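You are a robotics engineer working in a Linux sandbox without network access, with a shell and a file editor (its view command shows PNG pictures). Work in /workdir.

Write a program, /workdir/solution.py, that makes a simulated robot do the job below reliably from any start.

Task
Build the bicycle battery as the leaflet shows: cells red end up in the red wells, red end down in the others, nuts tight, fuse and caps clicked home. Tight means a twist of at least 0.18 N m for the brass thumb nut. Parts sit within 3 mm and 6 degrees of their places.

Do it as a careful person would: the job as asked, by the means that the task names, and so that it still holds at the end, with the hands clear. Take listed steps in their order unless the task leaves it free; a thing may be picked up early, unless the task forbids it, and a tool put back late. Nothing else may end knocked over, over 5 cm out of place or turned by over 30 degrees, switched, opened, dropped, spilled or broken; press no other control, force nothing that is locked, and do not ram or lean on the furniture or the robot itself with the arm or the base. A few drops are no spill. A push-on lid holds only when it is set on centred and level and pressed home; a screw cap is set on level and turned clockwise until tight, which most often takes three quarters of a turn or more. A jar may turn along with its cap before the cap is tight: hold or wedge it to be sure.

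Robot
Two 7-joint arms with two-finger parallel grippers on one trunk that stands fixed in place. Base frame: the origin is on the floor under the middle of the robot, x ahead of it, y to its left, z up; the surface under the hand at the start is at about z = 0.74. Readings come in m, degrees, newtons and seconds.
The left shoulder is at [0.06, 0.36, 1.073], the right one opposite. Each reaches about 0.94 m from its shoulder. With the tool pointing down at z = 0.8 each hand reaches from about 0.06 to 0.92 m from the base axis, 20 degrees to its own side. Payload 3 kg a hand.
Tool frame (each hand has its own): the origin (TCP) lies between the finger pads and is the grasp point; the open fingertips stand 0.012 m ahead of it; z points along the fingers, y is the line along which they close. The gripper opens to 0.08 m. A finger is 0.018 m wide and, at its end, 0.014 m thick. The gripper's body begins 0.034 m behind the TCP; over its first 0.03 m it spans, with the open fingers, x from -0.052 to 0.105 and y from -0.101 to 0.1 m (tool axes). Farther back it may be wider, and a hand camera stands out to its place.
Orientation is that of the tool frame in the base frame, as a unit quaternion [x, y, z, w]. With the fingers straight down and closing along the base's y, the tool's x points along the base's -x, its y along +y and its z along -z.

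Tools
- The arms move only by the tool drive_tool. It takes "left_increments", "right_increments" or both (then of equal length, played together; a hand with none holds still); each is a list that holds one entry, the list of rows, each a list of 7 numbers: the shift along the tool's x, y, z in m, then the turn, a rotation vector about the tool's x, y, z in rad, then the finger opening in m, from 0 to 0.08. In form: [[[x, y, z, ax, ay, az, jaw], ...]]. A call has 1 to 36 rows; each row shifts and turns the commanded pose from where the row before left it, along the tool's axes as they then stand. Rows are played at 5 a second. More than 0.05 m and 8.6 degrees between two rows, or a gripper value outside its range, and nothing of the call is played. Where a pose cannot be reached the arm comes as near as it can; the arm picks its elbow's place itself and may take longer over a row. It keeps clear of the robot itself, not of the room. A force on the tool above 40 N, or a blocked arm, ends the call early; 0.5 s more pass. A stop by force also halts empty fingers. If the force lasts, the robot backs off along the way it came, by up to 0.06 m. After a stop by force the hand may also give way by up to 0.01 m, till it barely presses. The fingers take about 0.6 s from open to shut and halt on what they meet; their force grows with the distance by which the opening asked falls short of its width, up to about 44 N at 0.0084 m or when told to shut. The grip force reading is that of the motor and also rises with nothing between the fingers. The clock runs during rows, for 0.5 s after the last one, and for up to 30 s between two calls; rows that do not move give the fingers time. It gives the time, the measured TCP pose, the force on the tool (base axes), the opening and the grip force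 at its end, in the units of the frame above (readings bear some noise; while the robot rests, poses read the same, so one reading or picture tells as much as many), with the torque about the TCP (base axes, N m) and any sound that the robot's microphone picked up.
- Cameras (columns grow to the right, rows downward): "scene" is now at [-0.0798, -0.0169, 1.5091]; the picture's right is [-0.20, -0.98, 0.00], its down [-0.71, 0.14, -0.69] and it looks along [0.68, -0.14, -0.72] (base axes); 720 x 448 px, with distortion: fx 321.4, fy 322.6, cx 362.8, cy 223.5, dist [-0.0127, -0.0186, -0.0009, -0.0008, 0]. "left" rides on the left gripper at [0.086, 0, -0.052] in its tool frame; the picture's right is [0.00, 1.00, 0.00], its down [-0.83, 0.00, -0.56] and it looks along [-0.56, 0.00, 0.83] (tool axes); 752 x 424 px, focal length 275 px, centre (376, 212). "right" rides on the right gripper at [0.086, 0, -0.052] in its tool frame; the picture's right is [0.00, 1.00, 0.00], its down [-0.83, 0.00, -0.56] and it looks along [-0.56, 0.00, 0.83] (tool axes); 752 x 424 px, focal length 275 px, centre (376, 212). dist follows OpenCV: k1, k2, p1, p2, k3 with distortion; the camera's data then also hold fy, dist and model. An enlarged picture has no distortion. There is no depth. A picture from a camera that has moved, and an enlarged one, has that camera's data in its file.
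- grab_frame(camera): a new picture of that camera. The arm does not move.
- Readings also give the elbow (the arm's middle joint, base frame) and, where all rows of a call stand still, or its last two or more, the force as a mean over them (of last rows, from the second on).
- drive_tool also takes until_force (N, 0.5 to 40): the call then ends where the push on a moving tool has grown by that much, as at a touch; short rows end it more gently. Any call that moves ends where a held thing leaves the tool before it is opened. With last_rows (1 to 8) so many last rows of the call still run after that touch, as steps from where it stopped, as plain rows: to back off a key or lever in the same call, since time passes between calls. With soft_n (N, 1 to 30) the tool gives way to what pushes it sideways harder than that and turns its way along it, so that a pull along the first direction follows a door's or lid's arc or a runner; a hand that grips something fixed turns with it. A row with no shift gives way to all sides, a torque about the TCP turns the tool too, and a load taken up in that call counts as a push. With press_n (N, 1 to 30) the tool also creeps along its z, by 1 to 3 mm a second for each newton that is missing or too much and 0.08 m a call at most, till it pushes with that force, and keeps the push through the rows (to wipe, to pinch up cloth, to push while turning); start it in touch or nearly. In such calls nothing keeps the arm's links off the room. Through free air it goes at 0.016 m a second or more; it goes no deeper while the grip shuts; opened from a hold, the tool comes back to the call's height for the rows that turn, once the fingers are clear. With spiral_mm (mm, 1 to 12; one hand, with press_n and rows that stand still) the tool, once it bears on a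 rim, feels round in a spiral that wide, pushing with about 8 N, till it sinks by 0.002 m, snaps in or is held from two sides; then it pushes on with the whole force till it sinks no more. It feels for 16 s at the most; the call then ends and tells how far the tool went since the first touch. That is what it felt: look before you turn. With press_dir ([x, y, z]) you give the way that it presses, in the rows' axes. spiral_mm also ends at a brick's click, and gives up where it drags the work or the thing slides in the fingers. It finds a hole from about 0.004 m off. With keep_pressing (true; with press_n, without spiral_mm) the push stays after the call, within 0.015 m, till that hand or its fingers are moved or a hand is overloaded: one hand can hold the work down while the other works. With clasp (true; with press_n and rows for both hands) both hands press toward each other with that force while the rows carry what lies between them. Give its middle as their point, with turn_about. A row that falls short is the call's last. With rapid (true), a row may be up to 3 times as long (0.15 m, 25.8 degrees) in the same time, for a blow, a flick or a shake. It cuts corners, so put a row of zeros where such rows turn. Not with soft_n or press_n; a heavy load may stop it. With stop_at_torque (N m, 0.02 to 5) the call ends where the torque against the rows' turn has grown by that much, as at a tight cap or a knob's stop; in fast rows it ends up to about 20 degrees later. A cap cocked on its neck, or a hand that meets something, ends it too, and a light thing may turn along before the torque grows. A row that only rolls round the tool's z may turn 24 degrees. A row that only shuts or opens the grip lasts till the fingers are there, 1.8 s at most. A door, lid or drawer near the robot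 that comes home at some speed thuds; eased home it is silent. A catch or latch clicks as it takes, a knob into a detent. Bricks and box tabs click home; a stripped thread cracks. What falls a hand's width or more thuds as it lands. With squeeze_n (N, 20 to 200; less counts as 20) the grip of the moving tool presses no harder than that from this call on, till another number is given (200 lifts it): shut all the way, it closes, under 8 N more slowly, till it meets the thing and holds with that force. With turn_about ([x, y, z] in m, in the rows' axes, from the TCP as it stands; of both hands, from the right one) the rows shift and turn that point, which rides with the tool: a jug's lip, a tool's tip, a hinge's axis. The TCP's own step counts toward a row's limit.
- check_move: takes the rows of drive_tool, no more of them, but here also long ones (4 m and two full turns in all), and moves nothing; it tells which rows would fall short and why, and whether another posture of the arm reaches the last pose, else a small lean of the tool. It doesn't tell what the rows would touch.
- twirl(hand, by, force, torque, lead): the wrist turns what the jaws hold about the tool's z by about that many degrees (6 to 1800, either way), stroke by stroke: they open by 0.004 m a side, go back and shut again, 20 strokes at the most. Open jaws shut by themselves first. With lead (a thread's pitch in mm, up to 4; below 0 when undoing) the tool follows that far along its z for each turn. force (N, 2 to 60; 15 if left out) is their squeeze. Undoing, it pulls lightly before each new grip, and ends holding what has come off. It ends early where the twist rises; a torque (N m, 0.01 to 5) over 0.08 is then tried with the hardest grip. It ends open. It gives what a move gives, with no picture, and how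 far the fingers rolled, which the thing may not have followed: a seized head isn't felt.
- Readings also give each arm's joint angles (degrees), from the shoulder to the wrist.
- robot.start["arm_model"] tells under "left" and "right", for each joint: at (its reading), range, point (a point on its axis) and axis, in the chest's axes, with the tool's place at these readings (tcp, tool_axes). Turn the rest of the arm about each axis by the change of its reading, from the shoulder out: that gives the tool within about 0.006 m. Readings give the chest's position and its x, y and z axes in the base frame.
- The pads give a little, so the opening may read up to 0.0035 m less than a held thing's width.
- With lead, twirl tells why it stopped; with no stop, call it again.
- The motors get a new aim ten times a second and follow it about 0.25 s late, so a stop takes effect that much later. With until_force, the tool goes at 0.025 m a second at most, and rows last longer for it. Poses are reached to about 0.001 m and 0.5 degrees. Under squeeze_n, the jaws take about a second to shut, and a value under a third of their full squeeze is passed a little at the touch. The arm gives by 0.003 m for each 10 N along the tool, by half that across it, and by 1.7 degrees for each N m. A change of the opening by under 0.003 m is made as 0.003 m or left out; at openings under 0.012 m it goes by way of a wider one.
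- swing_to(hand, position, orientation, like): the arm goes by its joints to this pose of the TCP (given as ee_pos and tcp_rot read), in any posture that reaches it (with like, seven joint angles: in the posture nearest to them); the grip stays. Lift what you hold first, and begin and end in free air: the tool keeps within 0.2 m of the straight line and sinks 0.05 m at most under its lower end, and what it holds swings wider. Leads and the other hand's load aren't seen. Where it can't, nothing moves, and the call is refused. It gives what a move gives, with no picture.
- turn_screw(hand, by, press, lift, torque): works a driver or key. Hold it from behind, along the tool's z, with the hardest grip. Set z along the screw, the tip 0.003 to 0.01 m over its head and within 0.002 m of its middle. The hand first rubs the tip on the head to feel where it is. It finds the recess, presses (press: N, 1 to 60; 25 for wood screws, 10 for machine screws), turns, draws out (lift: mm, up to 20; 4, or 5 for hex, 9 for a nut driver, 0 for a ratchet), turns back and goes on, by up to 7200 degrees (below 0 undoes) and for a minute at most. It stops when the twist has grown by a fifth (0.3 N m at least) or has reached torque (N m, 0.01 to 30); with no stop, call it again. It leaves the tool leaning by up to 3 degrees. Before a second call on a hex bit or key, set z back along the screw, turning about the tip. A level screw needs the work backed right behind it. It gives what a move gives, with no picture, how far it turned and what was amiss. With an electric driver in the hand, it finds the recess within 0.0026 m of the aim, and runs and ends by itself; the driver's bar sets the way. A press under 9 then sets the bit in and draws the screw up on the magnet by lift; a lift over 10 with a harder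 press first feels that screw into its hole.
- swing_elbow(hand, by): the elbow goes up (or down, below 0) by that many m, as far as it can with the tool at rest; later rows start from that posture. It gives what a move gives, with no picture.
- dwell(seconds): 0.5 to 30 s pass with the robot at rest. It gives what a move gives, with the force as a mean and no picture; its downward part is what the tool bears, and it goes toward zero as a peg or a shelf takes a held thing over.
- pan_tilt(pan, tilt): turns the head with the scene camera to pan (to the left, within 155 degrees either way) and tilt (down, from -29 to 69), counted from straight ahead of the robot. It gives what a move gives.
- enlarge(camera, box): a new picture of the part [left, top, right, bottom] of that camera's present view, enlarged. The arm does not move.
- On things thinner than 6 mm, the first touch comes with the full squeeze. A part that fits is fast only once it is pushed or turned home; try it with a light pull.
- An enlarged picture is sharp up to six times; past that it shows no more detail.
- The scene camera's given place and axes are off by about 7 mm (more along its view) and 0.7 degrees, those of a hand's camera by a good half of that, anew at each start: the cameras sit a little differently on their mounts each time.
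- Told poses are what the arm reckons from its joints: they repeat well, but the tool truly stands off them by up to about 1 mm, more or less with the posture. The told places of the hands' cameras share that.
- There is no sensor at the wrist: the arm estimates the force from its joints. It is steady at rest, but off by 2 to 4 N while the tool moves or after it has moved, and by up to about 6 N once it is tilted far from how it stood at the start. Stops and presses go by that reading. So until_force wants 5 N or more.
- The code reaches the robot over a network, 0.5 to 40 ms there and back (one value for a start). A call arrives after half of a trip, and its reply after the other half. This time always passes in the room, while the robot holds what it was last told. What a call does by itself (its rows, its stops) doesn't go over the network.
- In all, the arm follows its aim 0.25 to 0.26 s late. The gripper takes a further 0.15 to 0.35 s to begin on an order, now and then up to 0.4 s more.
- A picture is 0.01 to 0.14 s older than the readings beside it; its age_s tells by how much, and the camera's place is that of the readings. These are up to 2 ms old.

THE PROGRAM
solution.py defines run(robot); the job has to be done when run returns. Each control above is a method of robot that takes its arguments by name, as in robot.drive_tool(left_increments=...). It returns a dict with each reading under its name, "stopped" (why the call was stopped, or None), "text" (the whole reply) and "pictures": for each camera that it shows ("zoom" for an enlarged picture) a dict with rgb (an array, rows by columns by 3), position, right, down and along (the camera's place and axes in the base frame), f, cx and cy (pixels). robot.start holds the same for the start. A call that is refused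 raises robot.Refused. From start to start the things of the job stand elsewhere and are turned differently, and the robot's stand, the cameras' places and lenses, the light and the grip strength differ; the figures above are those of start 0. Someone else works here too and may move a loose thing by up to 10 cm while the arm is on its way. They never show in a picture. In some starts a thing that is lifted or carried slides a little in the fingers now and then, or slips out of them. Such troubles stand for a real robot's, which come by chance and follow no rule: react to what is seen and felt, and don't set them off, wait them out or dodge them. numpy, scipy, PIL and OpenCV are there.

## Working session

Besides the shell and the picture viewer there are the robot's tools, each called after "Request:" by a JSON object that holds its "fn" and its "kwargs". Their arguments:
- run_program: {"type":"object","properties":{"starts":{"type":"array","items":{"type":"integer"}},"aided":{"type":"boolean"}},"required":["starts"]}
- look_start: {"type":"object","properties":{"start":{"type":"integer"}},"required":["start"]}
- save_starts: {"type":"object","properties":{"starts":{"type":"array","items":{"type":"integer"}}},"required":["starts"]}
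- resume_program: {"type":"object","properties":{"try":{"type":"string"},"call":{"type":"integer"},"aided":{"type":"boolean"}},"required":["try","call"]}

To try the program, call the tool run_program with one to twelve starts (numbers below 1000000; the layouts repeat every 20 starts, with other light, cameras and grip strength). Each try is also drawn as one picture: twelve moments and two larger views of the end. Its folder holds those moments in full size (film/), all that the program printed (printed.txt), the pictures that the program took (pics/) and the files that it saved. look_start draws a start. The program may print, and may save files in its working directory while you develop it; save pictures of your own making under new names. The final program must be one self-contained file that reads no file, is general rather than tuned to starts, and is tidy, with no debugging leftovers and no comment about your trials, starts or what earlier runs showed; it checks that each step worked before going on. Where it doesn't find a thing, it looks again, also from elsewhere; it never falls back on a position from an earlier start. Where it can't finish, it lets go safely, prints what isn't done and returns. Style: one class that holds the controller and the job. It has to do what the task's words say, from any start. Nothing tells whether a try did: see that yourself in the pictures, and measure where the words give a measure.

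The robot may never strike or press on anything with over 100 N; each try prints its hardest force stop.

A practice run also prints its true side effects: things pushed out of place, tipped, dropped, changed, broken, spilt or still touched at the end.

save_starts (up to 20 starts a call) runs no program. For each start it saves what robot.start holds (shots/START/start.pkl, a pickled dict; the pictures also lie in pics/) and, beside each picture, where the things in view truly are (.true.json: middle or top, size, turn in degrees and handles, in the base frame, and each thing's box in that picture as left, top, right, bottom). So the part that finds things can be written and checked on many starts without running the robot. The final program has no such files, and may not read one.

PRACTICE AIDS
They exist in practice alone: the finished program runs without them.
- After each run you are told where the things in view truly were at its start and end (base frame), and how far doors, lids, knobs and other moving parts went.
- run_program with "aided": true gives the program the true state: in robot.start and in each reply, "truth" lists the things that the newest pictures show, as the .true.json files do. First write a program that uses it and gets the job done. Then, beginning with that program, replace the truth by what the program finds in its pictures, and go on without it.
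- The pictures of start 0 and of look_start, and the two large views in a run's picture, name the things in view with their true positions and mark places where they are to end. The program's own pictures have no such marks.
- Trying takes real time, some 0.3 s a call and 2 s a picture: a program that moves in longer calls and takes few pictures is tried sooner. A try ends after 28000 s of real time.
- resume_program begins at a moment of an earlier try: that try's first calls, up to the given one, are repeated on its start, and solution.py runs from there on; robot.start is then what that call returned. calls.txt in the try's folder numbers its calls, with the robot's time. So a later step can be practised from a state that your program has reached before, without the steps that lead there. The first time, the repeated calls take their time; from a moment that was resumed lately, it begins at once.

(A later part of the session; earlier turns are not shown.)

Request:
{"fn": "run_program", "kwargs": {"starts": [208,204,205,206,207,209,210,211,212,213,215,217]}}

```text
start 208: the program ran to its end; ended at 1259 s after 763 calls; force stops 0; side effects: none; picture: runs/070_start208/film.png
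truly, at the start (base frame, m): battery base middle [0.739, 0.034, 0.801], turned -84.0 degrees; lithium cell middle [0.633, 0.21, 0.78], turned -82.0 degrees; lithium cell middle [0.614, 0.347, 0.78], turned -82.0 degrees; lithium cell middle [0.677, 0.263, 0.78], turned -82.0 degrees; lithium cell middle [0.621, 0.301, 0.78], turned -82.0 degrees; lithium cell middle [0.683, 0.217, 0.78], turned -82.0 degrees; lithium cell middle [0.664, 0.354, 0.78], turned -82.0 degrees; lithium cell middle [0.627, 0.256, 0.78], turned -82.0 degrees; lithium cell middle [0.689, 0.172, 0.78], turned -82.0 degrees; lithium cell middle [0.67, 0.308, 0.78], turned -82.0 degrees; lithium cell middle [0.64, 0.165, 0.78], turned -82.0 degrees; cell holder middle [0.529, -0.25, 0.763], turned -90.0 degrees; contact board middle [0.591, 0.003, 0.758], turned -148.0 degrees; battery cover middle [0.84, -0.32, 0.797], turned -4.0 degrees; spacer tube middle [0.613, 0.454, 0.758], turned 97.0 degrees; spacer tube middle [0.445, -0.029, 0.758], turned 87.0 degrees
truly, at the end (base frame, m): battery base middle [0.737, 0.036, 0.801], turned -85.0 degrees; battery cover middle [0.737, 0.036, 0.805], turned 95.0 degrees; brass thumb nut middle [0.731, 0.109, 0.861], turned -118.0 degrees; brass thumb nut middle [0.744, -0.038, 0.861], turned -66.0 degrees; socket cap middle [0.739, 0.015, 0.862], turned 144.0 degrees; socket cap middle [0.735, 0.057, 0.862], turned -45.0 degrees
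The battery is built.

start 204: the program ran to its end; ended at 1154 s after 699 calls; force stops 0; side effects: none; picture: runs/070_start204/film.png
truly, at the start (base frame, m): battery base middle [0.637, -0.082, 0.801], turned -135.0 degrees; lithium cell middle [0.621, 0.172, 0.78], turned -86.0 degrees; lithium cell middle [0.612, 0.31, 0.78], turned -86.0 degrees; lithium cell middle [0.668, 0.221, 0.78], turned -86.0 degrees; lithium cell middle [0.615, 0.264, 0.78], turned -86.0 degrees; lithium cell middle [0.671, 0.176, 0.78], turned -86.0 degrees; lithium cell middle [0.661, 0.313, 0.78], turned -86.0 degrees; lithium cell middle [0.618, 0.218, 0.78], turned -86.0 degrees; lithium cell middle [0.674, 0.13, 0.78], turned -86.0 degrees; lithium cell middle [0.665, 0.267, 0.78], turned -86.0 degrees; lithium cell middle [0.624, 0.126, 0.78], turned -86.0 degrees; cell holder middle [0.449, -0.385, 0.751], turned -94.0 degrees; contact board middle [0.584, -0.346, 0.765], turned -92.0 degrees; battery cover middle [0.823, -0.313, 0.797], turned 4.0 degrees; spacer tube middle [0.699, 0.067, 0.758], turned 92.0 degrees; spacer tube middle [0.549, 0.163, 0.758], turned -39.0 degrees
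truly, at the end (base frame, m): battery base middle [0.639, -0.087, 0.801], turned -140.0 degrees; lithium cell middle [0.669, -0.045, 0.783], turned -16.0 degrees; lithium cell middle [0.631, -0.078, 0.783], turned -75.0 degrees; lithium cell middle [0.65, -0.062, 0.783], turned -91.0 degrees; lithium cell middle [0.593, -0.11, 0.783], turned -136.0 degrees; lithium cell middle [0.612, -0.094, 0.783], turned -135.0 degrees; cell holder middle [0.639, -0.087, 0.812], turned 40.0 degrees; contact board middle [0.639, -0.087, 0.826], turned -140.0 degrees; battery cover middle [0.639, -0.087, 0.805], turned 40.0 degrees; blade fuse middle [0.639, -0.087, 0.837], turned -139.0 degrees; brass thumb nut middle [0.582, -0.134, 0.861], turned -9.0 degrees; brass thumb nut middle [0.696, -0.039, 0.861], turned 79.0 degrees; socket cap middle [0.623, -0.1, 0.862], turned -177.0 degrees; socket cap middle [0.655, -0.073, 0.862], turned 25.0 degrees
The battery is built.

start 205: the program ran to its end; ended at 2163 s after 1192 calls; force stops 0; side effects: bp nut0 on the floor; picture: runs/070_start205/film.png
truly, at the start (base frame, m): 
truly, at the end (base frame, m): battery base middle [0.621, -0.016, 0.801], turned -174.0 degrees; battery cover middle [0.621, -0.016, 0.805], turned -174.0 degrees; brass thumb nut middle [0.273, -0.323, 0.012], turned -2.0 degrees; brass thumb nut middle [0.547, -0.024, 0.861], turned -13.0 degrees; socket cap middle [0.448, -0.047, 0.747], turned -31.0 degrees; socket cap middle [0.424, -0.229, 0.747], turned 137.0 degrees
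Not done: 1 x nut, 2 x cap

start 206: the program ran to its end; ended at 1227 s after 744 calls; force stops 0; side effects: none; picture: runs/070_start206/film.png
truly, at the start (base frame, m): battery base middle [0.662, -0.037, 0.801], turned -14.0 degrees; lithium cell middle [0.694, 0.206, 0.78], turned -59.0 degrees; lithium cell middle [0.624, 0.325, 0.78], turned -59.0 degrees; lithium cell middle [0.714, 0.271, 0.78], turned -59.0 degrees; lithium cell middle [0.647, 0.285, 0.78], turned -59.0 degrees; lithium cell middle [0.737, 0.232, 0.78], turned -59.0 degrees; lithium cell middle [0.667, 0.35, 0.78], turned -59.0 degrees; lithium cell middle [0.671, 0.245, 0.78], turned -59.0 degrees; lithium cell middle [0.761, 0.192, 0.78], turned -59.0 degrees; lithium cell middle [0.69, 0.311, 0.78], turned -59.0 degrees; lithium cell middle [0.718, 0.166, 0.78], turned -59.0 degrees; cell holder middle [0.428, -0.134, 0.746], turned -90.0 degrees; contact board middle [0.487, -0.329, 0.762], turned 180.0 degrees; battery cover middle [0.842, -0.257, 0.797], turned -176.0 degrees; spacer tube middle [0.437, 0.406, 0.758], turned -101.0 degrees; spacer tube middle [0.524, 0.103, 0.758], turned 85.0 degrees
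truly, at the end (base frame, m): battery base middle [0.664, -0.05, 0.801], turned -11.0 degrees; battery cover middle [0.664, -0.05, 0.805], turned 169.0 degrees; brass thumb nut middle [0.736, -0.064, 0.861], turned 1.0 degrees; brass thumb nut middle [0.591, -0.036, 0.861], turned -179.0 degrees; socket cap middle [0.644, -0.046, 0.862], turned 28.0 degrees; socket cap middle [0.685, -0.054, 0.862], turned -60.0 degrees
The battery is built.

start 207: the program ran to its end; ended at 1104 s after 666 calls; force stops 0; side effects: none; picture: runs/070_start207/film.png
truly, at the start (base frame, m): battery base middle [0.536, -0.008, 0.801], turned -173.0 degrees; lithium cell middle [0.462, 0.162, 0.78], turned -90.0 degrees; lithium cell middle [0.461, 0.3, 0.78], turned -90.0 degrees; lithium cell middle [0.512, 0.208, 0.78], turned -90.0 degrees; lithium cell middle [0.462, 0.254, 0.78], turned -90.0 degrees; lithium cell middle [0.512, 0.162, 0.78], turned -90.0 degrees; lithium cell middle [0.511, 0.3, 0.78], turned -90.0 degrees; lithium cell middle [0.462, 0.208, 0.78], turned -90.0 degrees; lithium cell middle [0.512, 0.116, 0.78], turned -90.0 degrees; lithium cell middle [0.512, 0.254, 0.78], turned -90.0 degrees; lithium cell middle [0.462, 0.116, 0.78], turned -90.0 degrees; cell holder middle [0.346, -0.287, 0.763], turned 63.0 degrees; contact board middle [0.44, -0.416, 0.754], turned 66.0 degrees; battery cover middle [0.565, -0.208, 0.797], turned -89.0 degrees; spacer tube middle [0.349, 0.183, 0.758], turned -27.0 degrees; spacer tube middle [0.633, 0.276, 0.758], turned 62.0 degrees
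truly, at the end (base frame, m): battery base middle [0.533, -0.01, 0.801], turned -175.0 degrees; battery cover middle [0.533, -0.01, 0.805], turned 5.0 degrees; brass thumb nut middle [0.607, -0.004, 0.861], turned -70.0 degrees; brass thumb nut middle [0.46, -0.016, 0.861], turned -58.0 degrees; socket cap middle [0.512, -0.012, 0.862], turned 27.0 degrees; socket cap middle [0.554, -0.009, 0.862], turned 51.0 degrees
The battery is built.

start 209: the program ran to its end; ended at 1080 s after 647 calls; force stops 0; side effects: none; picture: runs/070_start209/film.png
truly, at the start (base frame, m): battery base middle [0.634, -0.063, 0.801], turned 87.0 degrees; lithium cell middle [0.522, 0.281, 0.78], turned -100.0 degrees; lithium cell middle [0.546, 0.417, 0.78], turned -100.0 degrees; lithium cell middle [0.58, 0.318, 0.78], turned -100.0 degrees; lithium cell middle [0.538, 0.372, 0.78], turned -100.0 degrees; lithium cell middle [0.572, 0.273, 0.78], turned -100.0 degrees; lithium cell middle [0.596, 0.408, 0.78], turned -100.0 degrees; lithium cell middle [0.53, 0.327, 0.78], turned -100.0 degrees; lithium cell middle [0.564, 0.227, 0.78], turned -100.0 degrees; lithium cell middle [0.588, 0.363, 0.78], turned -100.0 degrees; lithium cell middle [0.514, 0.236, 0.78], turned -100.0 degrees; cell holder middle [0.42, 0.023, 0.758], turned 88.0 degrees; contact board middle [0.549, -0.319, 0.758], turned 84.0 degrees; battery cover middle [0.738, -0.253, 0.797], turned -8.0 degrees; spacer tube middle [0.54, 0.028, 0.758], turned -81.0 degrees; spacer tube middle [0.538, 0.113, 0.758], turned -135.0 degrees
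truly, at the end (base frame, m): battery base middle [0.634, -0.065, 0.801], turned 88.0 degrees; cell holder middle [0.634, -0.065, 0.812], turned 87.0 degrees; contact board middle [0.634, -0.064, 0.826], turned 88.0 degrees; battery cover middle [0.634, -0.065, 0.805], turned 88.0 degrees; blade fuse middle [0.634, -0.064, 0.837], turned 88.0 degrees; brass thumb nut middle [0.631, -0.139, 0.861], turned 70.0 degrees; brass thumb nut middle [0.637, 0.009, 0.861], turned 10.0 degrees; socket cap middle [0.633, -0.086, 0.862], turned -179.0 degrees; socket cap middle [0.635, -0.044, 0.862], turned -42.0 degrees
The battery is built.

start 210: the program ran to its end; ended at 1170 s after 714 calls; force stops 0; side effects: none; picture: runs/070_start210/film.png
truly, at the start (base frame, m): battery base middle [0.56, -0.004, 0.801], turned 100.0 degrees; lithium cell middle [0.504, 0.228, 0.78], turned -95.0 degrees; lithium cell middle [0.517, 0.365, 0.78], turned -95.0 degrees; lithium cell middle [0.558, 0.269, 0.78], turned -95.0 degrees; lithium cell middle [0.513, 0.319, 0.78], turned -95.0 degrees; lithium cell middle [0.554, 0.223, 0.78], turned -95.0 degrees; lithium cell middle [0.567, 0.36, 0.78], turned -95.0 degrees; lithium cell middle [0.508, 0.273, 0.78], turned -95.0 degrees; lithium cell middle [0.55, 0.177, 0.78], turned -95.0 degrees; lithium cell middle [0.563, 0.314, 0.78], turned -95.0 degrees; lithium cell middle [0.5, 0.182, 0.78], turned -95.0 degrees; cell holder middle [0.465, -0.367, 0.762], turned -112.0 degrees; contact board middle [0.666, -0.001, 0.748], turned -96.0 degrees; battery cover middle [0.759, -0.254, 0.797], turned -105.0 degrees; spacer tube middle [0.436, 0.379, 0.758], turned 128.0 degrees; spacer tube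 middle [0.368, 0.304, 0.758], turned -18.0 degrees
truly, at the end (base frame, m): battery base middle [0.556, -0.001, 0.801], turned 101.0 degrees; cell holder middle [0.555, 0.0, 0.812], turned -79.0 degrees; contact board middle [0.555, 0.0, 0.826], turned 101.0 degrees; battery cover middle [0.555, 0.0, 0.805], turned -79.0 degrees; blade fuse middle [0.555, 0.0, 0.837], turned -79.0 degrees; brass thumb nut middle [0.57, -0.073, 0.861], turned -140.0 degrees; brass thumb nut middle [0.541, 0.072, 0.861], turned -7.0 degrees; socket cap middle [0.551, 0.021, 0.862], turned 89.0 degrees; socket cap middle [0.559, -0.021, 0.862], turned 167.0 degrees
The battery is built.

start 211: the program ran to its end; ended at 1230 s after 723 calls; force stops 0; side effects: none; picture: runs/070_start211/film.png
truly, at the start (base frame, m): battery base middle [0.734, -0.115, 0.801], turned 96.0 degrees; lithium cell middle [0.646, 0.196, 0.78], turned -81.0 degrees; lithium cell middle [0.624, 0.332, 0.78], turned -81.0 degrees; lithium cell middle [0.688, 0.249, 0.78], turned -81.0 degrees; lithium cell middle [0.631, 0.287, 0.78], turned -81.0 degrees; lithium cell middle [0.695, 0.204, 0.78], turned -81.0 degrees; lithium cell middle [0.673, 0.34, 0.78], turned -81.0 degrees; lithium cell middle [0.639, 0.241, 0.78], turned -81.0 degrees; lithium cell middle [0.703, 0.159, 0.78], turned -81.0 degrees; lithium cell middle [0.681, 0.295, 0.78], turned -81.0 degrees; lithium cell middle [0.653, 0.151, 0.78], turned -81.0 degrees; cell holder middle [0.485, -0.338, 0.759], turned -131.0 degrees; contact board middle [0.536, -0.19, 0.758], turned 180.0 degrees; battery cover middle [0.793, -0.365, 0.797], turned 36.0 degrees; spacer tube middle [0.697, 0.094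, 0.758], turned 15.0 degrees; spacer tube middle [0.491, 0.272, 0.758], turned 139.0 degrees
truly, at the end (base frame, m): battery base middle [0.731, -0.113, 0.801], turned 94.0 degrees; lithium cell middle [0.717, -0.089, 0.783], turned -137.0 degrees; lithium cell middle [0.72, -0.139, 0.783], turned -62.0 degrees; lithium cell middle [0.722, -0.163, 0.783], turned -107.0 degrees; cell holder middle [0.731, -0.112, 0.812], turned -86.0 degrees; contact board middle [0.731, -0.112, 0.826], turned -86.0 degrees; battery cover middle [0.731, -0.112, 0.805], turned 94.0 degrees; spacer tube middle [0.726, -0.039, 0.788], turned 83.0 degrees; blade fuse middle [0.731, -0.112, 0.837], turned -86.0 degrees; brass thumb nut middle [0.736, -0.187, 0.861], turned -119.0 degrees; brass thumb nut middle [0.726, -0.039, 0.861], turned -46.0 degrees; socket cap middle [0.733, -0.133, 0.862], turned 21.0 degrees; socket cap middle [0.73, -0.091, 0.862], turned 17.0 degrees
The battery is built.

start 212: the program ran to its end; ended at 1086 s after 653 calls; force stops 0; side effects: none; picture: runs/070_start212/film.png
truly, at the start (base frame, m): battery base middle [0.586, -0.131, 0.801], turned 49.0 degrees; lithium cell middle [0.611, 0.129, 0.78], turned -112.0 degrees; lithium cell middle [0.662, 0.258, 0.78], turned -112.0 degrees; lithium cell middle [0.674, 0.154, 0.78], turned -112.0 degrees; lithium cell middle [0.645, 0.215, 0.78], turned -112.0 degrees; lithium cell middle [0.657, 0.111, 0.78], turned -112.0 degrees; lithium cell middle [0.708, 0.239, 0.78], turned -112.0 degrees; lithium cell middle [0.628, 0.172, 0.78], turned -112.0 degrees; lithium cell middle [0.64, 0.068, 0.78], turned -112.0 degrees; lithium cell middle [0.691, 0.196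, 0.78], turned -112.0 degrees; lithium cell middle [0.594, 0.087, 0.78], turned -112.0 degrees; cell holder middle [0.402, -0.378, 0.746], turned 96.0 degrees; contact board middle [0.561, -0.35, 0.765], turned -90.0 degrees; battery cover middle [0.653, -0.425, 0.797], turned -86.0 degrees; spacer tube middle [0.476, -0.06, 0.758], turned 99.0 degrees; spacer tube middle [0.433, 0.144, 0.758], turned -49.0 degrees
truly, at the end (base frame, m): battery base middle [0.585, -0.127, 0.801], turned 48.0 degrees; battery cover middle [0.584, -0.127, 0.805], turned 48.0 degrees; brass thumb nut middle [0.634, -0.072, 0.861], turned -16.0 degrees; brass thumb nut middle [0.535, -0.182, 0.861], turned -92.0 degrees; socket cap middle [0.599, -0.111, 0.862], turned 4.0 degrees; socket cap middle [0.57, -0.142, 0.862], turned -180.0 degrees
The battery is built.

start 213: the program ran to its end; ended at 1208 s after 682 calls; force stops 0; side effects: none; picture: runs/070_start213/film.png
truly, at the start (base frame, m): 
truly, at the end (base frame, m): battery base middle [0.611, -0.008, 0.801], turned 21.0 degrees; battery cover middle [0.611, -0.007, 0.805], turned 21.0 degrees; brass thumb nut middle [0.542, -0.035, 0.861], turned 78.0 degrees; brass thumb nut middle [0.68, 0.019, 0.861], turned -76.0 degrees; socket cap middle [0.591, -0.015, 0.862], turned -16.0 degrees; socket cap middle [0.63, 0.0, 0.862], turned 96.0 degrees
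The battery is built.

start 215: the program ran to its end; ended at 982 s after 618 calls; force stops 0; side effects: none; picture: runs/070_start215/film.png
truly, at the start (base frame, m): 
truly, at the end (base frame, m): battery base middle [0.675, 0.043, 0.801], turned 155.0 degrees; cell holder middle [0.675, 0.043, 0.812], turned 155.0 degrees; contact board middle [0.675, 0.043, 0.826], turned -25.0 degrees; battery cover middle [0.675, 0.043, 0.805], turned 155.0 degrees; brass thumb nut middle [0.742, 0.012, 0.861], turned -98.0 degrees; brass thumb nut middle [0.608, 0.074, 0.861], turned 14.0 degrees; socket cap middle [0.694, 0.034, 0.862], turned -63.0 degrees; socket cap middle [0.656, 0.052, 0.862], turned -72.0 degrees
The battery is built.

start 217: the program ran to its end; ended at 1147 s after 691 calls; force stops 0; side effects: none; picture: runs/070_start217/film.png
truly, at the start (base frame, m): 
truly, at the end (base frame, m): battery base middle [0.652, -0.08, 0.801], turned -10.0 degrees; lithium cell middle [0.629, -0.064, 0.783], turned -129.0 degrees; lithium cell middle [0.604, -0.059, 0.783], turned -86.0 degrees; lithium cell middle [0.678, -0.073, 0.783], turned -160.0 degrees; lithium cell middle [0.703, -0.077, 0.783], turned -123.0 degrees; lithium cell middle [0.653, -0.068, 0.783], turned -100.0 degrees; cell holder middle [0.651, -0.08, 0.812], turned -10.0 degrees; contact board middle [0.651, -0.08, 0.826], turned -10.0 degrees; battery cover middle [0.651, -0.08, 0.805], turned 170.0 degrees; blade fuse middle [0.652, -0.08, 0.837], turned -10.0 degrees; brass thumb nut middle [0.724, -0.093, 0.861], turned -13.0 degrees; brass thumb nut middle [0.579, -0.067, 0.861], turned -117.0 degrees; socket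 cap middle [0.672, -0.084, 0.862], turned 65.0 degrees; socket cap middle [0.631, -0.076, 0.862], turned -68.0 degrees
The battery is built.
```

```bash
cd /workdir; for r in runs/070_*; do echo "== $r"; grep -E "^[a-z ]+: |NUDGE|ROOM|KEPT|CRASH|twist" $r/log.txt | grep -v "^ *play\|fit#" | cut -c1-110 | uniq -c | head -24; done
```

```text
== runs/070_start204
      1 red cell: it slipped out of the fingers
      1 holder: it is not where it was seen
      1       >> twist 0.02 [-0.02 -0.02  0.02] yaw -135.4
      1       >> twist 0.00 [0.01 0.01 0.  ] yaw -135.4
      1       >> twist 0.02 [ 0.04 -0.01  0.02] yaw -135.0
      1       >> twist -0.02 [ 0.06  0.04 -0.02] yaw -135.4
      1       >> twist -0.01 [ 0.    0.   -0.01] yaw -136.1
      1       >> twist -0.03 [ 0.01  0.01 -0.03] yaw -136.4
      1       >> twist 0.08 [ 0.06 -0.04  0.08] yaw -136.4
      1       >> twist 0.08 [ 0.01 -0.01  0.08] yaw -136.5
      1       >> twist 0.21 [-0.02  0.01  0.21] yaw -138.9
      1       >> twist -0.02 [ 0.11 -0.01 -0.02] yaw -138.7
      1       >> twist 0.01 [ 0.03 -0.08  0.01] yaw -138.8
      1       >> twist 0.02 [ 0.06 -0.03  0.02] yaw -139.8
      1       >> twist -0.01 [ 0.01 -0.01 -0.01] yaw -139.9
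      1       >> twist -0.07 [ 0.   -0.02 -0.07] yaw -139.9
      1       >> twist -0.02 [ 0.01 -0.01 -0.02] yaw -139.6
      1       >> twist -0.02 [ 0.   -0.01 -0.02] yaw -139.8
      1       >> twist 0.24 [ 0.1  -0.04  0.24] yaw -139.6
== runs/070_start205
      1 nut: it slipped out of the fingers
      1       >> twist 0.00 [-0.01  0.    0.  ] yaw -175.0
      1       >> twist -0.01 [ 0.19 -0.11 -0.01] yaw -175.1
      1       >> twist -0.08 [ 0.01 -0.11 -0.08] yaw -175.1
      1       >> twist -0.07 [-0.04 -0.05 -0.07] yaw -174.5
      1       >> twist -0.01 [ 0.    0.   -0.01] yaw -174.3
      1       >> twist 0.07 [-0.11 -0.02  0.07] yaw -174.1
      1       >> twist 0.02 [0.09 0.08 0.02] yaw -173.9
      1       >> twist 0.59 [-0.26 -0.12  0.59] yaw -173.3
      1 nut: the jaws didn't take it
      1 [1016s c610] NUDGE nut [ 688.99 -124.06  831.56]
      1 [1016s c610] ROOM nut [ 688.99 -124.06  831.56]
      1 nut: there was no room around it
      1 nut: the jaws didn't take it
      1 nut: it is not where it was seen
      1 [1292s c754] NUDGE nut [578.46 -52.95 790.08]
      1 [1292s c754] ROOM nut [578.46 -52.95 790.08]
      1 nut: no hand can take it
      1 [1457s c837] NUDGE nut [615.1  -42.93 795.6 ]
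      1 [1457s c837] ROOM nut [615.1  -42.93 795.6 ]
      1 nut: no hand can take it
      1 nut: it is not where it was seen
      1 [1670s c946] NUDGE nut [622.84 -35.03 808.63]
      1 [1670s c946] ROOM nut [622.84 -35.03 808.63]
== runs/070_start206
      2 red cell: it slipped out of the fingers
      1       >> twist -0.03 [-0.21 -0.01 -0.03] yaw -13.4
      1       >> twist 0.07 [-0.08 -0.17  0.07] yaw -14.4
      1       >> twist 0.01 [-0.01 -0.02  0.01] yaw -14.9
      1       >> twist 0.01 [0.01 0.05 0.01] yaw -15.4
      1       >> twist 0.04 [0.05 0.   0.04] yaw -16.6
      1       >> twist -0.05 [ 0.19 -0.21 -0.05] yaw -17.3
      1       >> twist -0.03 [ 0.03  0.07 -0.03] yaw -17.4
      1 nut: the battery is not where it was seen
      1       >> twist 0.22 [-0.11  0.03  0.22] yaw -13.1
      1       >> twist 0.02 [-0.02 -0.14  0.02] yaw -13.5
      1       >> twist -0.03 [-0.09 -0.15 -0.03] yaw -13.1
      1       >> twist 0.04 [0.04 0.   0.04] yaw -12.9
      1       >> twist -0.01 [ 0.02 -0.02 -0.01] yaw -12.7
      1       >> twist 0.01 [-0.02  0.01  0.01] yaw -12.3
      1       >> twist -0.13 [ 0.1  -0.14 -0.13] yaw -12.3
      1       >> twist 0.03 [0.   0.01 0.03] yaw -11.9
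      1       >> twist 0.41 [ 0.06 -0.02  0.41] yaw -11.2
== runs/070_start207
      1       >> twist 0.04 [ 0.02 -0.06  0.04] yaw -173.2
      1 nut: it is not on its stud
      1       >> twist -0.02 [ 0.   -0.02 -0.02] yaw -173.4
      1       >> twist 0.02 [ 0.23 -0.14  0.02] yaw -173.5
      1       >> twist -0.01 [-0.05  0.01 -0.01] yaw -173.5
      1       >> twist 0.01 [-0.01 -0.11  0.01] yaw -174.0
      1       >> twist -0.02 [ 0.01 -0.01 -0.02] yaw -174.6
      1       >> twist 0.43 [ 0.18 -0.13  0.43] yaw -174.1
      1       >> twist 0.02 [0.   0.04 0.02] yaw -174.5
      1       >> twist -0.10 [ 0.03  0.22 -0.1 ] yaw -174.2
      1       >> twist 0.12 [0.25 0.08 0.12] yaw -174.5
      1       >> twist -0.04 [-0.3   0.25 -0.04] yaw -175.2
      1       >> twist -0.22 [-0.08 -0.23 -0.22] yaw -174.9
      1       >> twist 0.06 [-0.05  0.    0.06] yaw -174.9
      1       >> twist -0.20 [ 0.02 -0.06 -0.2 ] yaw -174.9
      1       >> twist 0.42 [0.1  0.16 0.42] yaw -175.1
== runs/070_start208
      1 holder: it is not where it was seen
      1       >> twist -0.05 [-0.04 -0.01 -0.05] yaw -83.9
      1       >> twist -0.10 [-0.15 -0.24 -0.1 ] yaw -84.1
      1       >> twist -0.02 [-0.01  0.   -0.02] yaw -84.6
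      1       >> twist 0.03 [-0.24 -0.16  0.03] yaw -84.4
      1       >> twist 0.16 [0.1  0.17 0.16] yaw -84.6
      1       >> twist 0.12 [-0.04  0.12  0.12] yaw -84.7
      1       >> twist 0.14 [0.16 0.09 0.14] yaw -84.8
      1       >> twist 0.21 [ 0.04 -0.03  0.21] yaw -84.9
      1       >> twist 0.15 [0.09 0.02 0.15] yaw -85.7
      1       >> twist 0.21 [0.07 0.02 0.21] yaw -85.9
      1       >> twist -0.28 [ 0.07 -0.16 -0.28] yaw -86.0
      1       >> twist -0.15 [-0.11 -0.13 -0.15] yaw -85.9
      1       >> twist -0.01 [ 0.2   0.02 -0.01] yaw -85.6
      1       >> twist -0.18 [-0.06  0.02 -0.18] yaw -85.5
      1       >> twist 0.15 [-0.29  0.2   0.15] yaw -84.9
      1       >> twist 0.14 [-0.02  0.15  0.14] yaw -84.8
      1       >> twist 0.06 [-0.12  0.4   0.06] yaw -84.7
      1       >> twist 0.16 [ 0.11 -0.11  0.16] yaw -84.6
      1       >> twist 0.12 [0.09 0.   0.12] yaw -84.5
      1       >> twist 0.12 [ 0.13 -0.02  0.12] yaw -84.5
      1       >> twist 0.18 [0.06 0.   0.18] yaw -84.7
      1       >> twist 0.20 [ 0.15 -0.06  0.2 ] yaw -84.7
      1       >> twist 0.28 [-0.22 -0.07  0.28] yaw -84.9
== runs/070_start209
      1 fuse: it is not where it was seen
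      1       >> twist -0.01 [-0.01  0.01 -0.01] yaw 87.4
      1       >> twist 0.01 [-0.02  0.13  0.01] yaw 87.2
      1       >> twist -0.17 [-0.05  0.28 -0.17] yaw 87.1
      1       >> twist 0.04 [ 0.07 -0.01  0.04] yaw 87.2
      1       >> twist -0.03 [ 0.09  0.12 -0.03] yaw 87.1
      1       >> twist -0.11 [ 0.07  0.15 -0.11] yaw 87.2
      1       >> twist -0.01 [ 0.    0.   -0.01] yaw 87.0
      1       >> twist 0.37 [-0.03  0.07  0.37] yaw 87.1
      1       >> twist 0.05 [0.01 0.   0.05] yaw 86.0
      1       >> twist -0.05 [-0.04  0.01 -0.05] yaw 85.9
      1       >> twist 0.00 [ 0.04 -0.03  0.  ] yaw 86.2
      1       >> twist -0.05 [ 0.01  0.   -0.05] yaw 86.4
      1       >> twist 0.00 [0.03 0.01 0.  ] yaw 86.5
      1       >> twist 0.00 [0.   0.01 0.  ] yaw 86.5
      1       >> twist 0.04 [-0.02  0.    0.04] yaw 87.3
      1       >> twist 0.28 [0.12 0.   0.28] yaw 87.3
== runs/070_start210
      1 holder: it is not where it was seen
      1       >> twist 0.03 [-0.09 -0.07  0.03] yaw 100.1
      1       >> twist 0.01 [-0.01 -0.04  0.01] yaw 100.3
      1       >> twist 0.00 [0.04 0.05 0.  ] yaw 100.7
      1       >> twist 0.00 [-0.03  0.    0.  ] yaw 101.4
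      1       >> twist -0.02 [ 0.08  0.04 -0.02] yaw 101.6
      1       >> twist -0.03 [ 0.   -0.02 -0.03] yaw 101.7
      1       >> twist -0.04 [ 0.03  0.02 -0.04] yaw 101.8
      1       >> twist 0.12 [0.1  0.   0.12] yaw 101.8
      1       >> twist 0.18 [0.02 0.01 0.18] yaw 101.8
      1       >> twist 0.18 [0.01 0.   0.18] yaw 102.0
      1       >> twist 0.17 [ 0.   -0.02  0.17] yaw 102.4
      1       >> twist 0.15 [0.01 0.04 0.15] yaw 102.7
      1       >> twist 0.19 [-0.02 -0.01  0.19] yaw 102.8
      1       >> twist 0.22 [-0.01 -0.02  0.22] yaw 102.6
      1       >> twist 0.03 [0.   0.05 0.03] yaw 103.6
      1       >> twist 0.01 [ 0.03 -0.04  0.01] yaw 103.2
      1       >> twist -0.01 [ 0.    0.01 -0.01] yaw 103.0
      1       >> twist 0.01 [0.   0.07 0.01] yaw 103.0
      1       >> twist 0.03 [0.05 0.02 0.03] yaw 102.5
      1       >> twist 0.01 [ 0.02 -0.01  0.01] yaw 101.9
      1       >> twist 0.09 [ 0.05 -0.01  0.09] yaw 101.8
      1       >> twist 0.02 [ 0.05 -0.03  0.02] yaw 101.7
      1       >> twist 0.27 [-0.04  0.02  0.27] yaw 101.2
== runs/070_start211
      1 red cell: it slipped out of the fingers
      1       >> twist -0.14 [-0.02  0.05 -0.14] yaw 96.9
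      1       >> twist -0.03 [ 0.03 -0.03 -0.03] yaw 96.7
      1       >> twist 0.02 [0.11 0.13 0.02] yaw 96.6
      1       >> twist 0.08 [0.12 0.08 0.08] yaw 96.6
      1       >> twist 0.06 [0.05 0.   0.06] yaw 96.5
      1       >> twist 0.00 [-0.03  0.    0.  ] yaw 96.4
      1       >> twist 0.11 [-0.09 -0.03  0.11] yaw 96.2
      1       >> twist -0.05 [-0.08  0.12 -0.05] yaw 96.2
      1       >> twist 0.16 [-0.06  0.    0.16] yaw 96.0
      1       >> twist 0.50 [0.13 0.23 0.5 ] yaw 95.6
      1       >> twist -0.07 [ 0.05 -0.04 -0.07] yaw 93.7
      1       >> twist -0.03 [ 0.02 -0.02 -0.03] yaw 93.9
      1       >> twist 0.01 [-0.22  0.09  0.01] yaw 94.1
      1       >> twist 0.06 [ 0.01 -0.01  0.06] yaw 94.1
      1       >> twist -0.01 [-0.01  0.   -0.01] yaw 94.0
      1       >> twist 0.03 [-0.06 -0.03  0.03] yaw 94.1
      1       >> twist 0.00 [-0.03 -0.2   0.  ] yaw 94.1
      1       >> twist 0.35 [-0.17  0.01  0.35] yaw 94.1
== runs/070_start212
      1 [559s c351] NUDGE fuse [ 453.14 -211.28  742.66]
      1 fuse: it had to be pushed into the open
      1       >> twist -0.02 [-0.01  0.02 -0.02] yaw 49.1
      1       >> twist 0.02 [ 0.07 -0.08  0.02] yaw 48.6
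      1       >> twist -0.02 [-0.05  0.11 -0.02] yaw 47.4
      1       >> twist -0.02 [-0.02 -0.02 -0.02] yaw 47.5
      1       >> twist -0.02 [ 0.02  0.02 -0.02] yaw 47.3
      1       >> twist -0.03 [-0.02  0.01 -0.03] yaw 47.4
      1       >> twist -0.04 [ 0.01  0.   -0.04] yaw 47.5
      1       >> twist 0.33 [-0.02  0.01  0.33] yaw 47.6
      1       >> twist 0.05 [-0.01  0.    0.05] yaw 48.2
      1       >> twist 0.07 [-0.15 -0.03  0.07] yaw 48.8
      1       >> twist -0.07 [-0.08  0.11 -0.07] yaw 48.6
      1       >> twist -0.03 [ 0.03 -0.04 -0.03] yaw 48.6
      1       >> twist -0.01 [ 0.    0.01 -0.01] yaw 48.1
      1       >> twist -0.02 [ 0.02  0.   -0.02] yaw 48.2
      1       >> twist 0.45 [0.06 0.12 0.45] yaw 48.0
      1 cap: it is not where it was seen
== runs/070_start213
      1 board: it is not where it was seen
      1 nut: it slipped out of the fingers
      1       >> twist 0.04 [-0.2  -0.05  0.04] yaw 21.4
      1       >> twist -0.01 [ 0.11  0.2  -0.01] yaw 21.1
      1       >> twist 0.07 [-0.1   0.16  0.07] yaw 20.7
      1       >> twist 0.08 [0.3  0.03 0.08] yaw 20.7
      1       >> twist 0.09 [-0.09 -0.23  0.09] yaw 21.0
      1       >> twist -0.12 [-0.14  0.2  -0.12] yaw 20.9
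      1       >> twist 0.38 [ 0.1  -0.06  0.38] yaw 21.4
      1       >> twist -0.01 [ 0.14 -0.1  -0.01] yaw 21.4
      1       >> twist -0.02 [-0.06 -0.05 -0.02] yaw 21.4
      1       >> twist -0.17 [ 0.06  0.08 -0.17] yaw 21.2
      1       >> twist 0.24 [-0.04 -0.18  0.24] yaw 21.2
      1       >> twist -0.03 [-0.02 -0.01 -0.03] yaw 21.0
      1       >> twist -0.02 [ 0.01  0.   -0.02] yaw 21.2
      1       >> twist -0.06 [-0.15 -0.05 -0.06] yaw 21.3
      1       >> twist 0.09 [-0.01  0.05  0.09] yaw 21.3
      1       >> twist 0.43 [-0.12 -0.16  0.43] yaw 21.4
== runs/070_start215
      1       >> twist 0.06 [ 0.02 -0.04  0.06] yaw 153.5
      1       >> twist 0.09 [-0.08  0.1   0.09] yaw 153.4
      1       >> twist -0.02 [ 0.01  0.03 -0.02] yaw 152.8
      1       >> twist 0.00 [0. 0. 0.] yaw 153.0
      1       >> twist -0.04 [ 0.05  0.01 -0.04] yaw 153.2
      1       >> twist -0.02 [ 0.03  0.16 -0.02] yaw 154.2
      1       >> twist 0.02 [0.   0.01 0.02] yaw 154.4
      1       >> twist 0.03 [-0.04 -0.04  0.03] yaw 154.9
      1       >> twist 0.33 [-0.02 -0.01  0.33] yaw 154.5
      1       >> twist 0.04 [0.08 0.08 0.04] yaw 154.1
      1       >> twist 0.17 [ 0.26 -0.07  0.17] yaw 154.0
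      1       >> twist 0.04 [0.2  0.12 0.04] yaw 154.1
      1       >> twist -0.12 [ 0.05  0.03 -0.12] yaw 154.7
      1       >> twist 0.03 [-0.05 -0.01  0.03] yaw 154.9
      1       >> twist -0.02 [ 0.    0.01 -0.02] yaw 154.8
      1       >> twist 0.08 [0.08 0.08 0.08] yaw 154.9
      1       >> twist 0.26 [-0.04 -0.03  0.26] yaw 155.1
== runs/070_start217
      1       >> twist 0.00 [ 0.09 -0.08  0.  ] yaw -8.7
      1       >> twist -0.02 [ 0.01  0.03 -0.02] yaw -8.7
      1       >> twist 0.02 [0.01 0.   0.02] yaw -8.8
      1       >> twist -0.03 [ 0.   -0.01 -0.03] yaw -8.9
      1       >> twist 0.10 [0.25 0.28 0.1 ] yaw -9.0
      1       >> twist -0.04 [-0.03  0.06 -0.04] yaw -8.8
      1       >> twist 0.03 [-0.01  0.01  0.03] yaw -9.1
      1       >> twist 0.37 [ 0.03 -0.06  0.37] yaw -9.0
      1       >> twist 0.00 [-0.15  0.07  0.  ] yaw -9.1
      1       >> twist 0.06 [-0.15  0.16  0.06] yaw -9.6
      1       >> twist 0.04 [0.05 0.08 0.04] yaw -9.7
      1       >> twist -0.02 [ 0.    0.01 -0.02] yaw -9.6
      1       >> twist 0.06 [-0.1   0.15  0.06] yaw -9.7
      1       >> twist -0.23 [-0.3  -0.14 -0.23] yaw -9.9
      1       >> twist 0.03 [0.   0.05 0.03] yaw -9.8
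      1       >> twist 0.08 [-0.01  0.    0.08] yaw -10.1
      1       >> twist 0.14 [-0.05  0.02  0.14] yaw -10.0
      1       >> twist 0.19 [0.01 0.02 0.19] yaw -10.0
      1       >> twist 0.21 [-0.02 -0.02  0.21] yaw -10.2
      1       >> twist 0.31 [0.06 0.08 0.31] yaw -10.2
```

```bash
cd /workdir && grep -n "INSERT nut" runs/070_start210/log.txt runs/070_start208/log.txt; awk '/INSERT nut/{c++} c==1' runs/070_start210/log.txt | grep -E "play|twist|find_on_seat" | grep -v "settle\|lower" | sed -n '18,70p' | cut -c1-260
```

```text
runs/070_start210/log.txt:545:[746s c443] INSERT nut [74.  0.] cost 1.1 lift 0.0 slant 0 held [-0.17 -0.14  0.08]
runs/070_start210/log.txt:707:[970s c592] INSERT nut [-74.   0.] cost 1.1 lift 0.0 slant 0 held [-0.05 -0.19  0.67]
runs/070_start208/log.txt:682:[810s c480] INSERT nut [74.  0.] cost 1.1 lift 0.0 slant 0 held [-0.13  0.04  0.65]
runs/070_start208/log.txt:805:[979s c587] INSERT nut [-74.   0.] cost 2.5 lift 0.0 slant 1 held [0.21 0.34 0.17]
      >> twist 0.00 [-0.03  0.    0.  ] yaw 101.4
      fit#404 find_on_seat v180 s=0.76 n=174 d=[ 0.55 -0.43  3.02] r=[0.3  0.28 0.  ]
      fit#405 find_on_seat v180 s=0.75 n=174 d=[ 0.56 -0.43 -0.47] r=[ 0.3   0.26 -0.  ]
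      play c489 regrip right ok=True {'squeeze_n': 40} z=871.4 err=[ 0.2 -0.3  0.1] rot=[-0.11 -0.03  0.  ] F=[0.2, -1.5, 1.9] T=[0.12, -0.05, -0.09] jaw=23.4/31N None
      play c490 screw_down right ok=True {'stop_at_torque': 0.3} z=870.5 err=[0.01 0.16 0.7 ] rot=[0.   0.   0.16] F=[-2.7, -3.4, 2.6] T=[0.1, -0.1, -0.01] jaw=22.6/31N None
      >> twist -0.02 [ 0.08  0.04 -0.02] yaw 101.6
      fit#408 find_on_seat v182 s=0.36 n=158 d=[ 0.46 -0.15 -0.25] r=[ 0.23  0.   -0.  ]
      fit#409 find_on_seat v182 s=0.74 n=172 d=[-0.1  -0.74  1.5 ] r=[ 0.26  0.24 -0.  ]
      play c499 regrip right ok=True {'squeeze_n': 40} z=872.0 err=[0. 0. 0.] rot=[ 0.    0.   -0.11] F=[-1.4, 0.0, 0.1] T=[0.15, -0.17, -0.03] jaw=23.4/30N None
      play c500 screw_down right ok=True {'stop_at_torque': 0.3} z=871.1 err=[ 0.61 -0.01  0.71] rot=[0.05 0.18 0.38] F=[-3.1, -0.7, -0.2] T=[0.07, -0.26, -0.11] jaw=22.6/31N None
      >> twist -0.03 [ 0.   -0.02 -0.03] yaw 101.7
      fit#412 find_on_seat v184 s=0.77 n=168 d=[ 0.39 -0.41  1.31] r=[ 0.38  0.18 -0.  ]
      fit#413 find_on_seat v184 s=0.77 n=168 d=[ 0.45 -0.36 -1.25] r=[ 0.36  0.17 -0.  ]
      play c509 regrip right ok=True {'squeeze_n': 40} z=869.2 err=[0.  0.1 0. ] rot=[-0. -0. -0.] F=[-2.2, 0.1, 0.7] T=[0.2, -0.26, 0.02] jaw=23.4/31N None
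      play c510 screw_down right ok=True {'stop_at_torque': 0.3} z=868.2 err=[0.09 0.04 0.6 ] rot=[ 0.17 -0.06  0.06] F=[-2.2, -0.7, 0.0] T=[0.15, -0.16, -0.05] jaw=22.6/31N None
      >> twist -0.04 [ 0.03  0.02 -0.04] yaw 101.8
      fit#416 find_on_seat v186 s=0.77 n=162 d=[ 0.2  -0.34  0.2 ] r=[ 0.38  0.21 -0.  ]
      fit#417 find_on_seat v186 s=0.77 n=162 d=[ 0.2  -0.34  0.5 ] r=[ 0.38  0.21 -0.  ]
      play c519 regrip right ok=True {'squeeze_n': 40} z=868.8 err=[ 0.2 -0.3  0. ] rot=[-0. -0. -0.] F=[-0.4, -1.7, 1.4] T=[0.17, -0.16, 0.07] jaw=23.4/31N None
      play c520 screw_down right ok=False {'stop_at_torque': 0.3} z=868.4 err=[-0.18  0.34  1.2 ] rot=[  0.47  -0.19 123.99] F=[-1.5, -3.5, 1.7] T=[0.32, 0.0, 0.01] jaw=23.8/31N stopped in row 5 (right hand): the torque grew by the amount asked; the commanded 
      >> twist 0.12 [0.1  0.   0.12] yaw 101.8
      fit#420 find_on_seat v188 s=0.73 n=158 d=[ 0.68 -0.4   0.61] r=[0.24 0.3  0.  ]
      fit#421 find_on_seat v188 s=0.75 n=158 d=[ 0.7  -0.34  0.74] r=[ 0.24  0.31 -0.  ]
      play c530 regrip right ok=True {'squeeze_n': 40} z=868.7 err=[ 0.5 -0.2  0. ] rot=[-0.1  -0.05 -0.15] F=[0.6, 0.6, 1.1] T=[0.12, -0.22, 0.0] jaw=23.8/31N None
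      play c531 screw_down right ok=False {'stop_at_torque': 0.3} z=868.3 err=[-0.18 -1.25  1.26] rot=[  0.65  -0.31 119.99] F=[-1.9, 0.3, 1.6] T=[0.0, -0.03, 0.16] jaw=22.7/30N stopped in row 6 (right hand): the torque grew by the amount asked; the commanded 
      >> twist 0.18 [0.02 0.01 0.18] yaw 101.8
      fit#424 find_on_seat v190 s=0.80 n=158 d=[ 0.63 -0.19  0.86] r=[0.15 0.2  0.  ]
      fit#425 find_on_seat v190 s=0.80 n=158 d=[ 0.63 -0.19  1.06] r=[0.15 0.2  0.  ]
      play c540 regrip right ok=True {'squeeze_n': 40} z=869.6 err=[0.6 0.  0. ] rot=[ 0.  -0.  -0.1] F=[1.1, -0.1, 0.4] T=[0.06, -0.17, 0.01] jaw=23.4/31N None
      play c541 screw_down right ok=False {'stop_at_torque': 0.3} z=868.8 err=[-0.67 -1.81  0.87] rot=[  0.    -0.3  123.93] F=[-0.3, -1.9, 1.9] T=[0.26, 0.13, 0.15] jaw=23.0/31N stopped in row 7 (right hand): the torque grew by the amount asked; the commanded
      >> twist 0.18 [0.01 0.   0.18] yaw 102.0
      fit#428 find_on_seat v192 s=0.75 n=158 d=[ 0.86 -0.2   0.84] r=[0.25 0.18 0.  ]
      fit#429 find_on_seat v192 s=0.77 n=158 d=[ 0.87 -0.17  0.55] r=[0.25 0.17 0.  ]
      play c551 regrip right ok=True {'squeeze_n': 40} z=868.9 err=[ 0.6 -0.1  0.1] rot=[ 0.05  0.16 -0.1 ] F=[1.4, -0.8, -0.1] T=[0.25, -0.2, 0.14] jaw=23.0/31N None
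      play c552 screw_down right ok=False {'stop_at_torque': 0.3} z=868.9 err=[ 0.19 -0.72  1.67] rot=[ 0.34  0.26 85.91] F=[-1.0, 1.2, 0.9] T=[-0.04, -0.27, 0.1] jaw=23.7/31N stopped in row 3 (right hand): the torque grew by the amount asked; the commanded po
      >> twist 0.17 [ 0.   -0.02  0.17] yaw 102.4
      fit#432 find_on_seat v194 s=0.82 n=158 d=[0.69 0.04 0.84] r=[ 0.26  0.26 -0.  ]
      fit#433 find_on_seat v194 s=0.82 n=158 d=[0.69 0.04 0.44] r=[ 0.26  0.26 -0.  ]
      play c561 regrip right ok=True {'squeeze_n': 40} z=868.9 err=[ 0.2 -0.1  0. ] rot=[-0.   -0.   -0.16] F=[-0.7, 0.9, 2.1] T=[0.0, -0.17, 0.18] jaw=22.7/31N None
      play c562 screw_down right ok=False {'stop_at_torque': 0.3} z=868.7 err=[-0.27  0.14  1.48] rot=[  0.47   0.27 126.94] F=[-0.9, -1.1, 0.7] T=[0.13, -0.13, 0.21] jaw=23.2/31N stopped in row 7 (right hand): the torque grew by the amount asked; the commande
      >> twist 0.15 [0.01 0.04 0.15] yaw 102.7
      fit#436 find_on_seat v196 s=0.80 n=158 d=[0.72 0.05 0.52] r=[ 0.34  0.19 -0.  ]
      fit#437 find_on_seat v196 s=0.80 n=158 d=[0.72 0.06 0.32] r=[ 0.33  0.19 -0.  ]
      play c570 regrip right ok=True {'squeeze_n': 40} z=869.6 err=[ 0.5 -0.1  0. ] rot=[-0. -0.  0.] F=[0.8, -1.8, -0.5] T=[0.2, -0.07, 0.07] jaw=23.0/31N None
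      play c571 screw_down right ok=False {'stop_at_torque': 0.3} z=868.9 err=[-0.18 -0.95  0.97] rot=[ -0.03   0.03 -97.84] F=[-1.3, -1.0, 1.1] T=[0.17, -0.23, 0.27] jaw=23.0/31N stopped in row 18 (right hand): the torque grew by the amount asked; the command
      >> twist 0.19 [-0.02 -0.01  0.19] yaw 102.8
      fit#446 find_on_seat v198 s=0.75 n=158 d=[ 0.23 -0.85  0.2 ] r=[0.31 0.34 0.  ]
      fit#447 find_on_seat v198 s=0.74 n=158 d=[ 0.23 -0.84 -0.2 ] r=[ 0.32  0.33 -0.  ]
      play c579 regrip right ok=True {'squeeze_n': 40} z=868.4 err=[ 0.8 -0.4  0. ] rot=[0. 0. 0.] F=[1.5, -2.1, 0.6] T=[0.01, -0.06, -0.03] jaw=24.2/31N None
      play c580 screw_down right ok=False {'stop_at_torque': 0.3} z=868.2 err=[-0.95 -1.53  1.43] rot=[  0.18   0.37 120.88] F=[-1.4, 0.0, 2.2] T=[0.11, -0.14, -0.22] jaw=22.6/31N stopped in row 4 (right hand): the torque grew by the amount asked; the commande
      >> twist 0.22 [-0.01 -0.02  0.22] yaw 102.6
      fit#448 find_on_seat v199 s=0.69 n=172 d=[ 0.36 -0.4   0.78] r=[ 0.47 -0.07  0.  ]
      fit#449 find_on_seat v199 s=0.70 n=174 d=[ 0.33 -0.4  -2.75] r=[ 0.44 -0.06 -0.  ]
```

```bash
cd /workdir && grep -n -B32 -A12 "nut: it slipped" runs/070_start205/log.txt | cut -c1-230 | tail -50
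```

```text
398-      fit#259 inspect v150 s=0.80 n=155 d=[-3.23 -4.89  0.56] r=[0.   0.02 0.  ]
399-      fit#260 inspect v150 s=0.48 n=157 d=[0.22 0.34 0.06] r=[ 0.01 -0.    0.01]
400-      fit#261 inspect v150 s=0.49 n=157 d=[-2.78  0.34  0.07] r=[ 0.01 -0.    0.01]
401-      fit#262 inspect v150 s=0.48 n=157 d=[-1.27 -2.25  0.04] r=[ 0.01 -0.    0.01]
402-      fit#263 inspect v150 s=0.49 n=157 d=[ 1.72 -2.26  0.07] r=[ 0.01 -0.    0.01]
403-      fit#264 inspect v150 s=0.48 n=157 d=[3.22 0.34 0.07] r=[ 0.01 -0.    0.01]
404-      fit#265 inspect v150 s=0.49 n=157 d=[1.72 2.93 0.09] r=[ 0.01 -0.    0.01]
405-      fit#266 inspect v150 s=0.50 n=157 d=[-1.28  2.93  0.08] r=[ 0.01 -0.    0.01]
406-      fit#267 inspect v150 s=0.50 n=157 d=[-5.77  0.33  0.06] r=[ 0.01 -0.    0.01]
407-      fit#268 inspect v150 s=0.49 n=157 d=[-4.96 -2.66  0.04] r=[ 0.01 -0.    0.01]
408-      fit#269 inspect v150 s=0.49 n=157 d=[-2.79 -4.81  0.09] r=[ 0.01 -0.    0.01]
409-      fit#270 inspect v150 s=0.32 n=156 d=[ 1.45 -4.46 -0.59] r=[-0.  0. -0.]
410-      fit#271 inspect v150 s=0.16 n=157 d=[-0.47  1.5  -0.31] r=[-0.  0. -0.]
411-      fit#272 inspect v150 s=0.50 n=157 d=[ 5.4  -2.61  0.12] r=[ 0.01 -0.    0.01]
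412-      fit#273 inspect v150 s=0.48 n=157 d=[6.22 0.34 0.08] r=[ 0.01 -0.    0.01]
413-      fit#274 inspect v150 s=0.49 n=157 d=[5.41 3.32 0.11] r=[ 0.01 -0.    0.01]
414-      fit#275 inspect v150 s=0.31 n=157 d=[ 2.05  3.06 -0.37] r=[ 0.01 -0.    0.01]
415-      fit#276 inspect v150 s=0.49 n=157 d=[0.22 6.31 0.1 ] r=[ 0.01 -0.    0.01]
416-      fit#277 inspect v150 s=0.50 n=157 d=[-2.76  5.42  0.01] r=[ 0.02 -0.01  0.02]
417-      fit#278 inspect v150 s=0.15 n=157 d=[0.58 2.03 0.11] r=[ 0. -0.  0.]
418-      fit#279 look_closely v150 s=0.78 n=156 d=[-0.05  0.02  0.15] r=[0.13 0.34 0.  ]
419-      play c388 lower right ok=True {'until_force': 10} z=778.0 err=[-0.22 -0.01 -0.96] rot=[ 0.01  0.01 -0.18] F=[0.6, 1.2, 0.5] T=[0.03, 0.26, 0.22] jaw=36.0/0N None
420-      fit#280 inspect v151 s=0.80 n=418 d=[-0.04 -0.33  0.67] r=[ 0.04  0.01 -0.03]
421-      fit#281 inspect v151 s=0.52 n=433 d=[-0.31 -0.16  1.66] r=[ 0.02 -0.    0.02]
422-      fit#282 look_closely v151 s=0.82 n=260 d=[ 0.12  0.01 -0.04] r=[0.39 0.14 0.  ]
423-      play c390 lower right ok=True {'until_force': 7} z=754.6 err=[ 0.32  0.23 -0.03] rot=[ 0.02  0.04 -0.21] F=[0.1, 0.6, 0.2] T=[0.12, 0.04, 0.05] jaw=36.0/0N None
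424-[631s c390] GRASP nut right at [527.88 167.57 747.18] tilt 0 slant 0 grip [ 0.   0.  13.5] q [ 31.  56.  21.  85. -26.  44.  17.]
425-      play c391 grasp right ok=True {'squeeze_n': 40} z=754.6 err=[0. 0. 0.] rot=[0.   0.   0.51] F=[0.1, 1.0, 0.1] T=[0.04, 0.12, 0.07] jaw=23.7/39N None
426-      fit#283 grasp v152 s=0.90 n=195 d=[ 0.34  0.41 -0.22] r=[ 0.33  0.   -0.02]
427-[635s c393] INSERT nut [74.  0.] cost 1.1 lift 0.0 slant 0 held [-0.06  0.05  0.19]
428-      >> ['heard: thud']
429-      play c394 travel right ok=False {} z=899.3 err=[-46.36 194.03  -0.59] rot=[ -0.09  -0.31 111.06] F=[0.3, 1.5, 0.2] T=[-0.28, 0.17, 0.18] jaw=0.0/30N stopped in row 6 (right hand): the held thing left the tool; the comman
430:nut: it slipped out of the fingers
431-      >> ['heard: thud']
432-[651s c412] identify 7s missing {'nut': 1} base (array([664.82, -95.19]), -174.8)
433-      lea74(938,-62) nut95(517,-48) cap95(422,-228) cap94(448,-47)
434-[667s c429] identify 13s missing {} base (array([664.82, -95.19]), -174.8)
435-      lea74(938,-62) nut96(515,-47) cap95(422,-228) cap94(448,-47) nut42(397,-298)
436-      fit#284 locate_battery v181 s=0.82 n=290 d=[ 1.77 -0.18  0.14] r=[-0.02 -0.04 -0.27]
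437-      fit#285 locate_battery v181 s=0.79 n=76 d=[-0.3  -0.47  0.07] r=[-0.01 -0.01 -0.05]
438-      fit#286 find_on_seat v182 s=0.07 n=178 d=[ 0.01 -0.09  0.86] r=[-0.03 -0.04  0.  ]
439-      fit#287 find_on_seat v182 s=0.09 n=187 d=[ 0.04 -0.08 -0.66] r=[ 0.01 -0.12 -0.  ]
440-      fit#288 locate_battery v183 s=0.85 n=173 d=[0.91 0.11 0.03] r=[-0.    0.    0.05]
441-      fit#289 locate_battery v183 s=0.96 n=26 d=[-0.37 -0.29  0.05] r=[-0.    0.    0.15]
442-      fit#290 find_on_seat v184 s=0.11 n=138 d=[ 0.11 -0.26 -1.51] r=[-0.07  0.05  0.  ]
```

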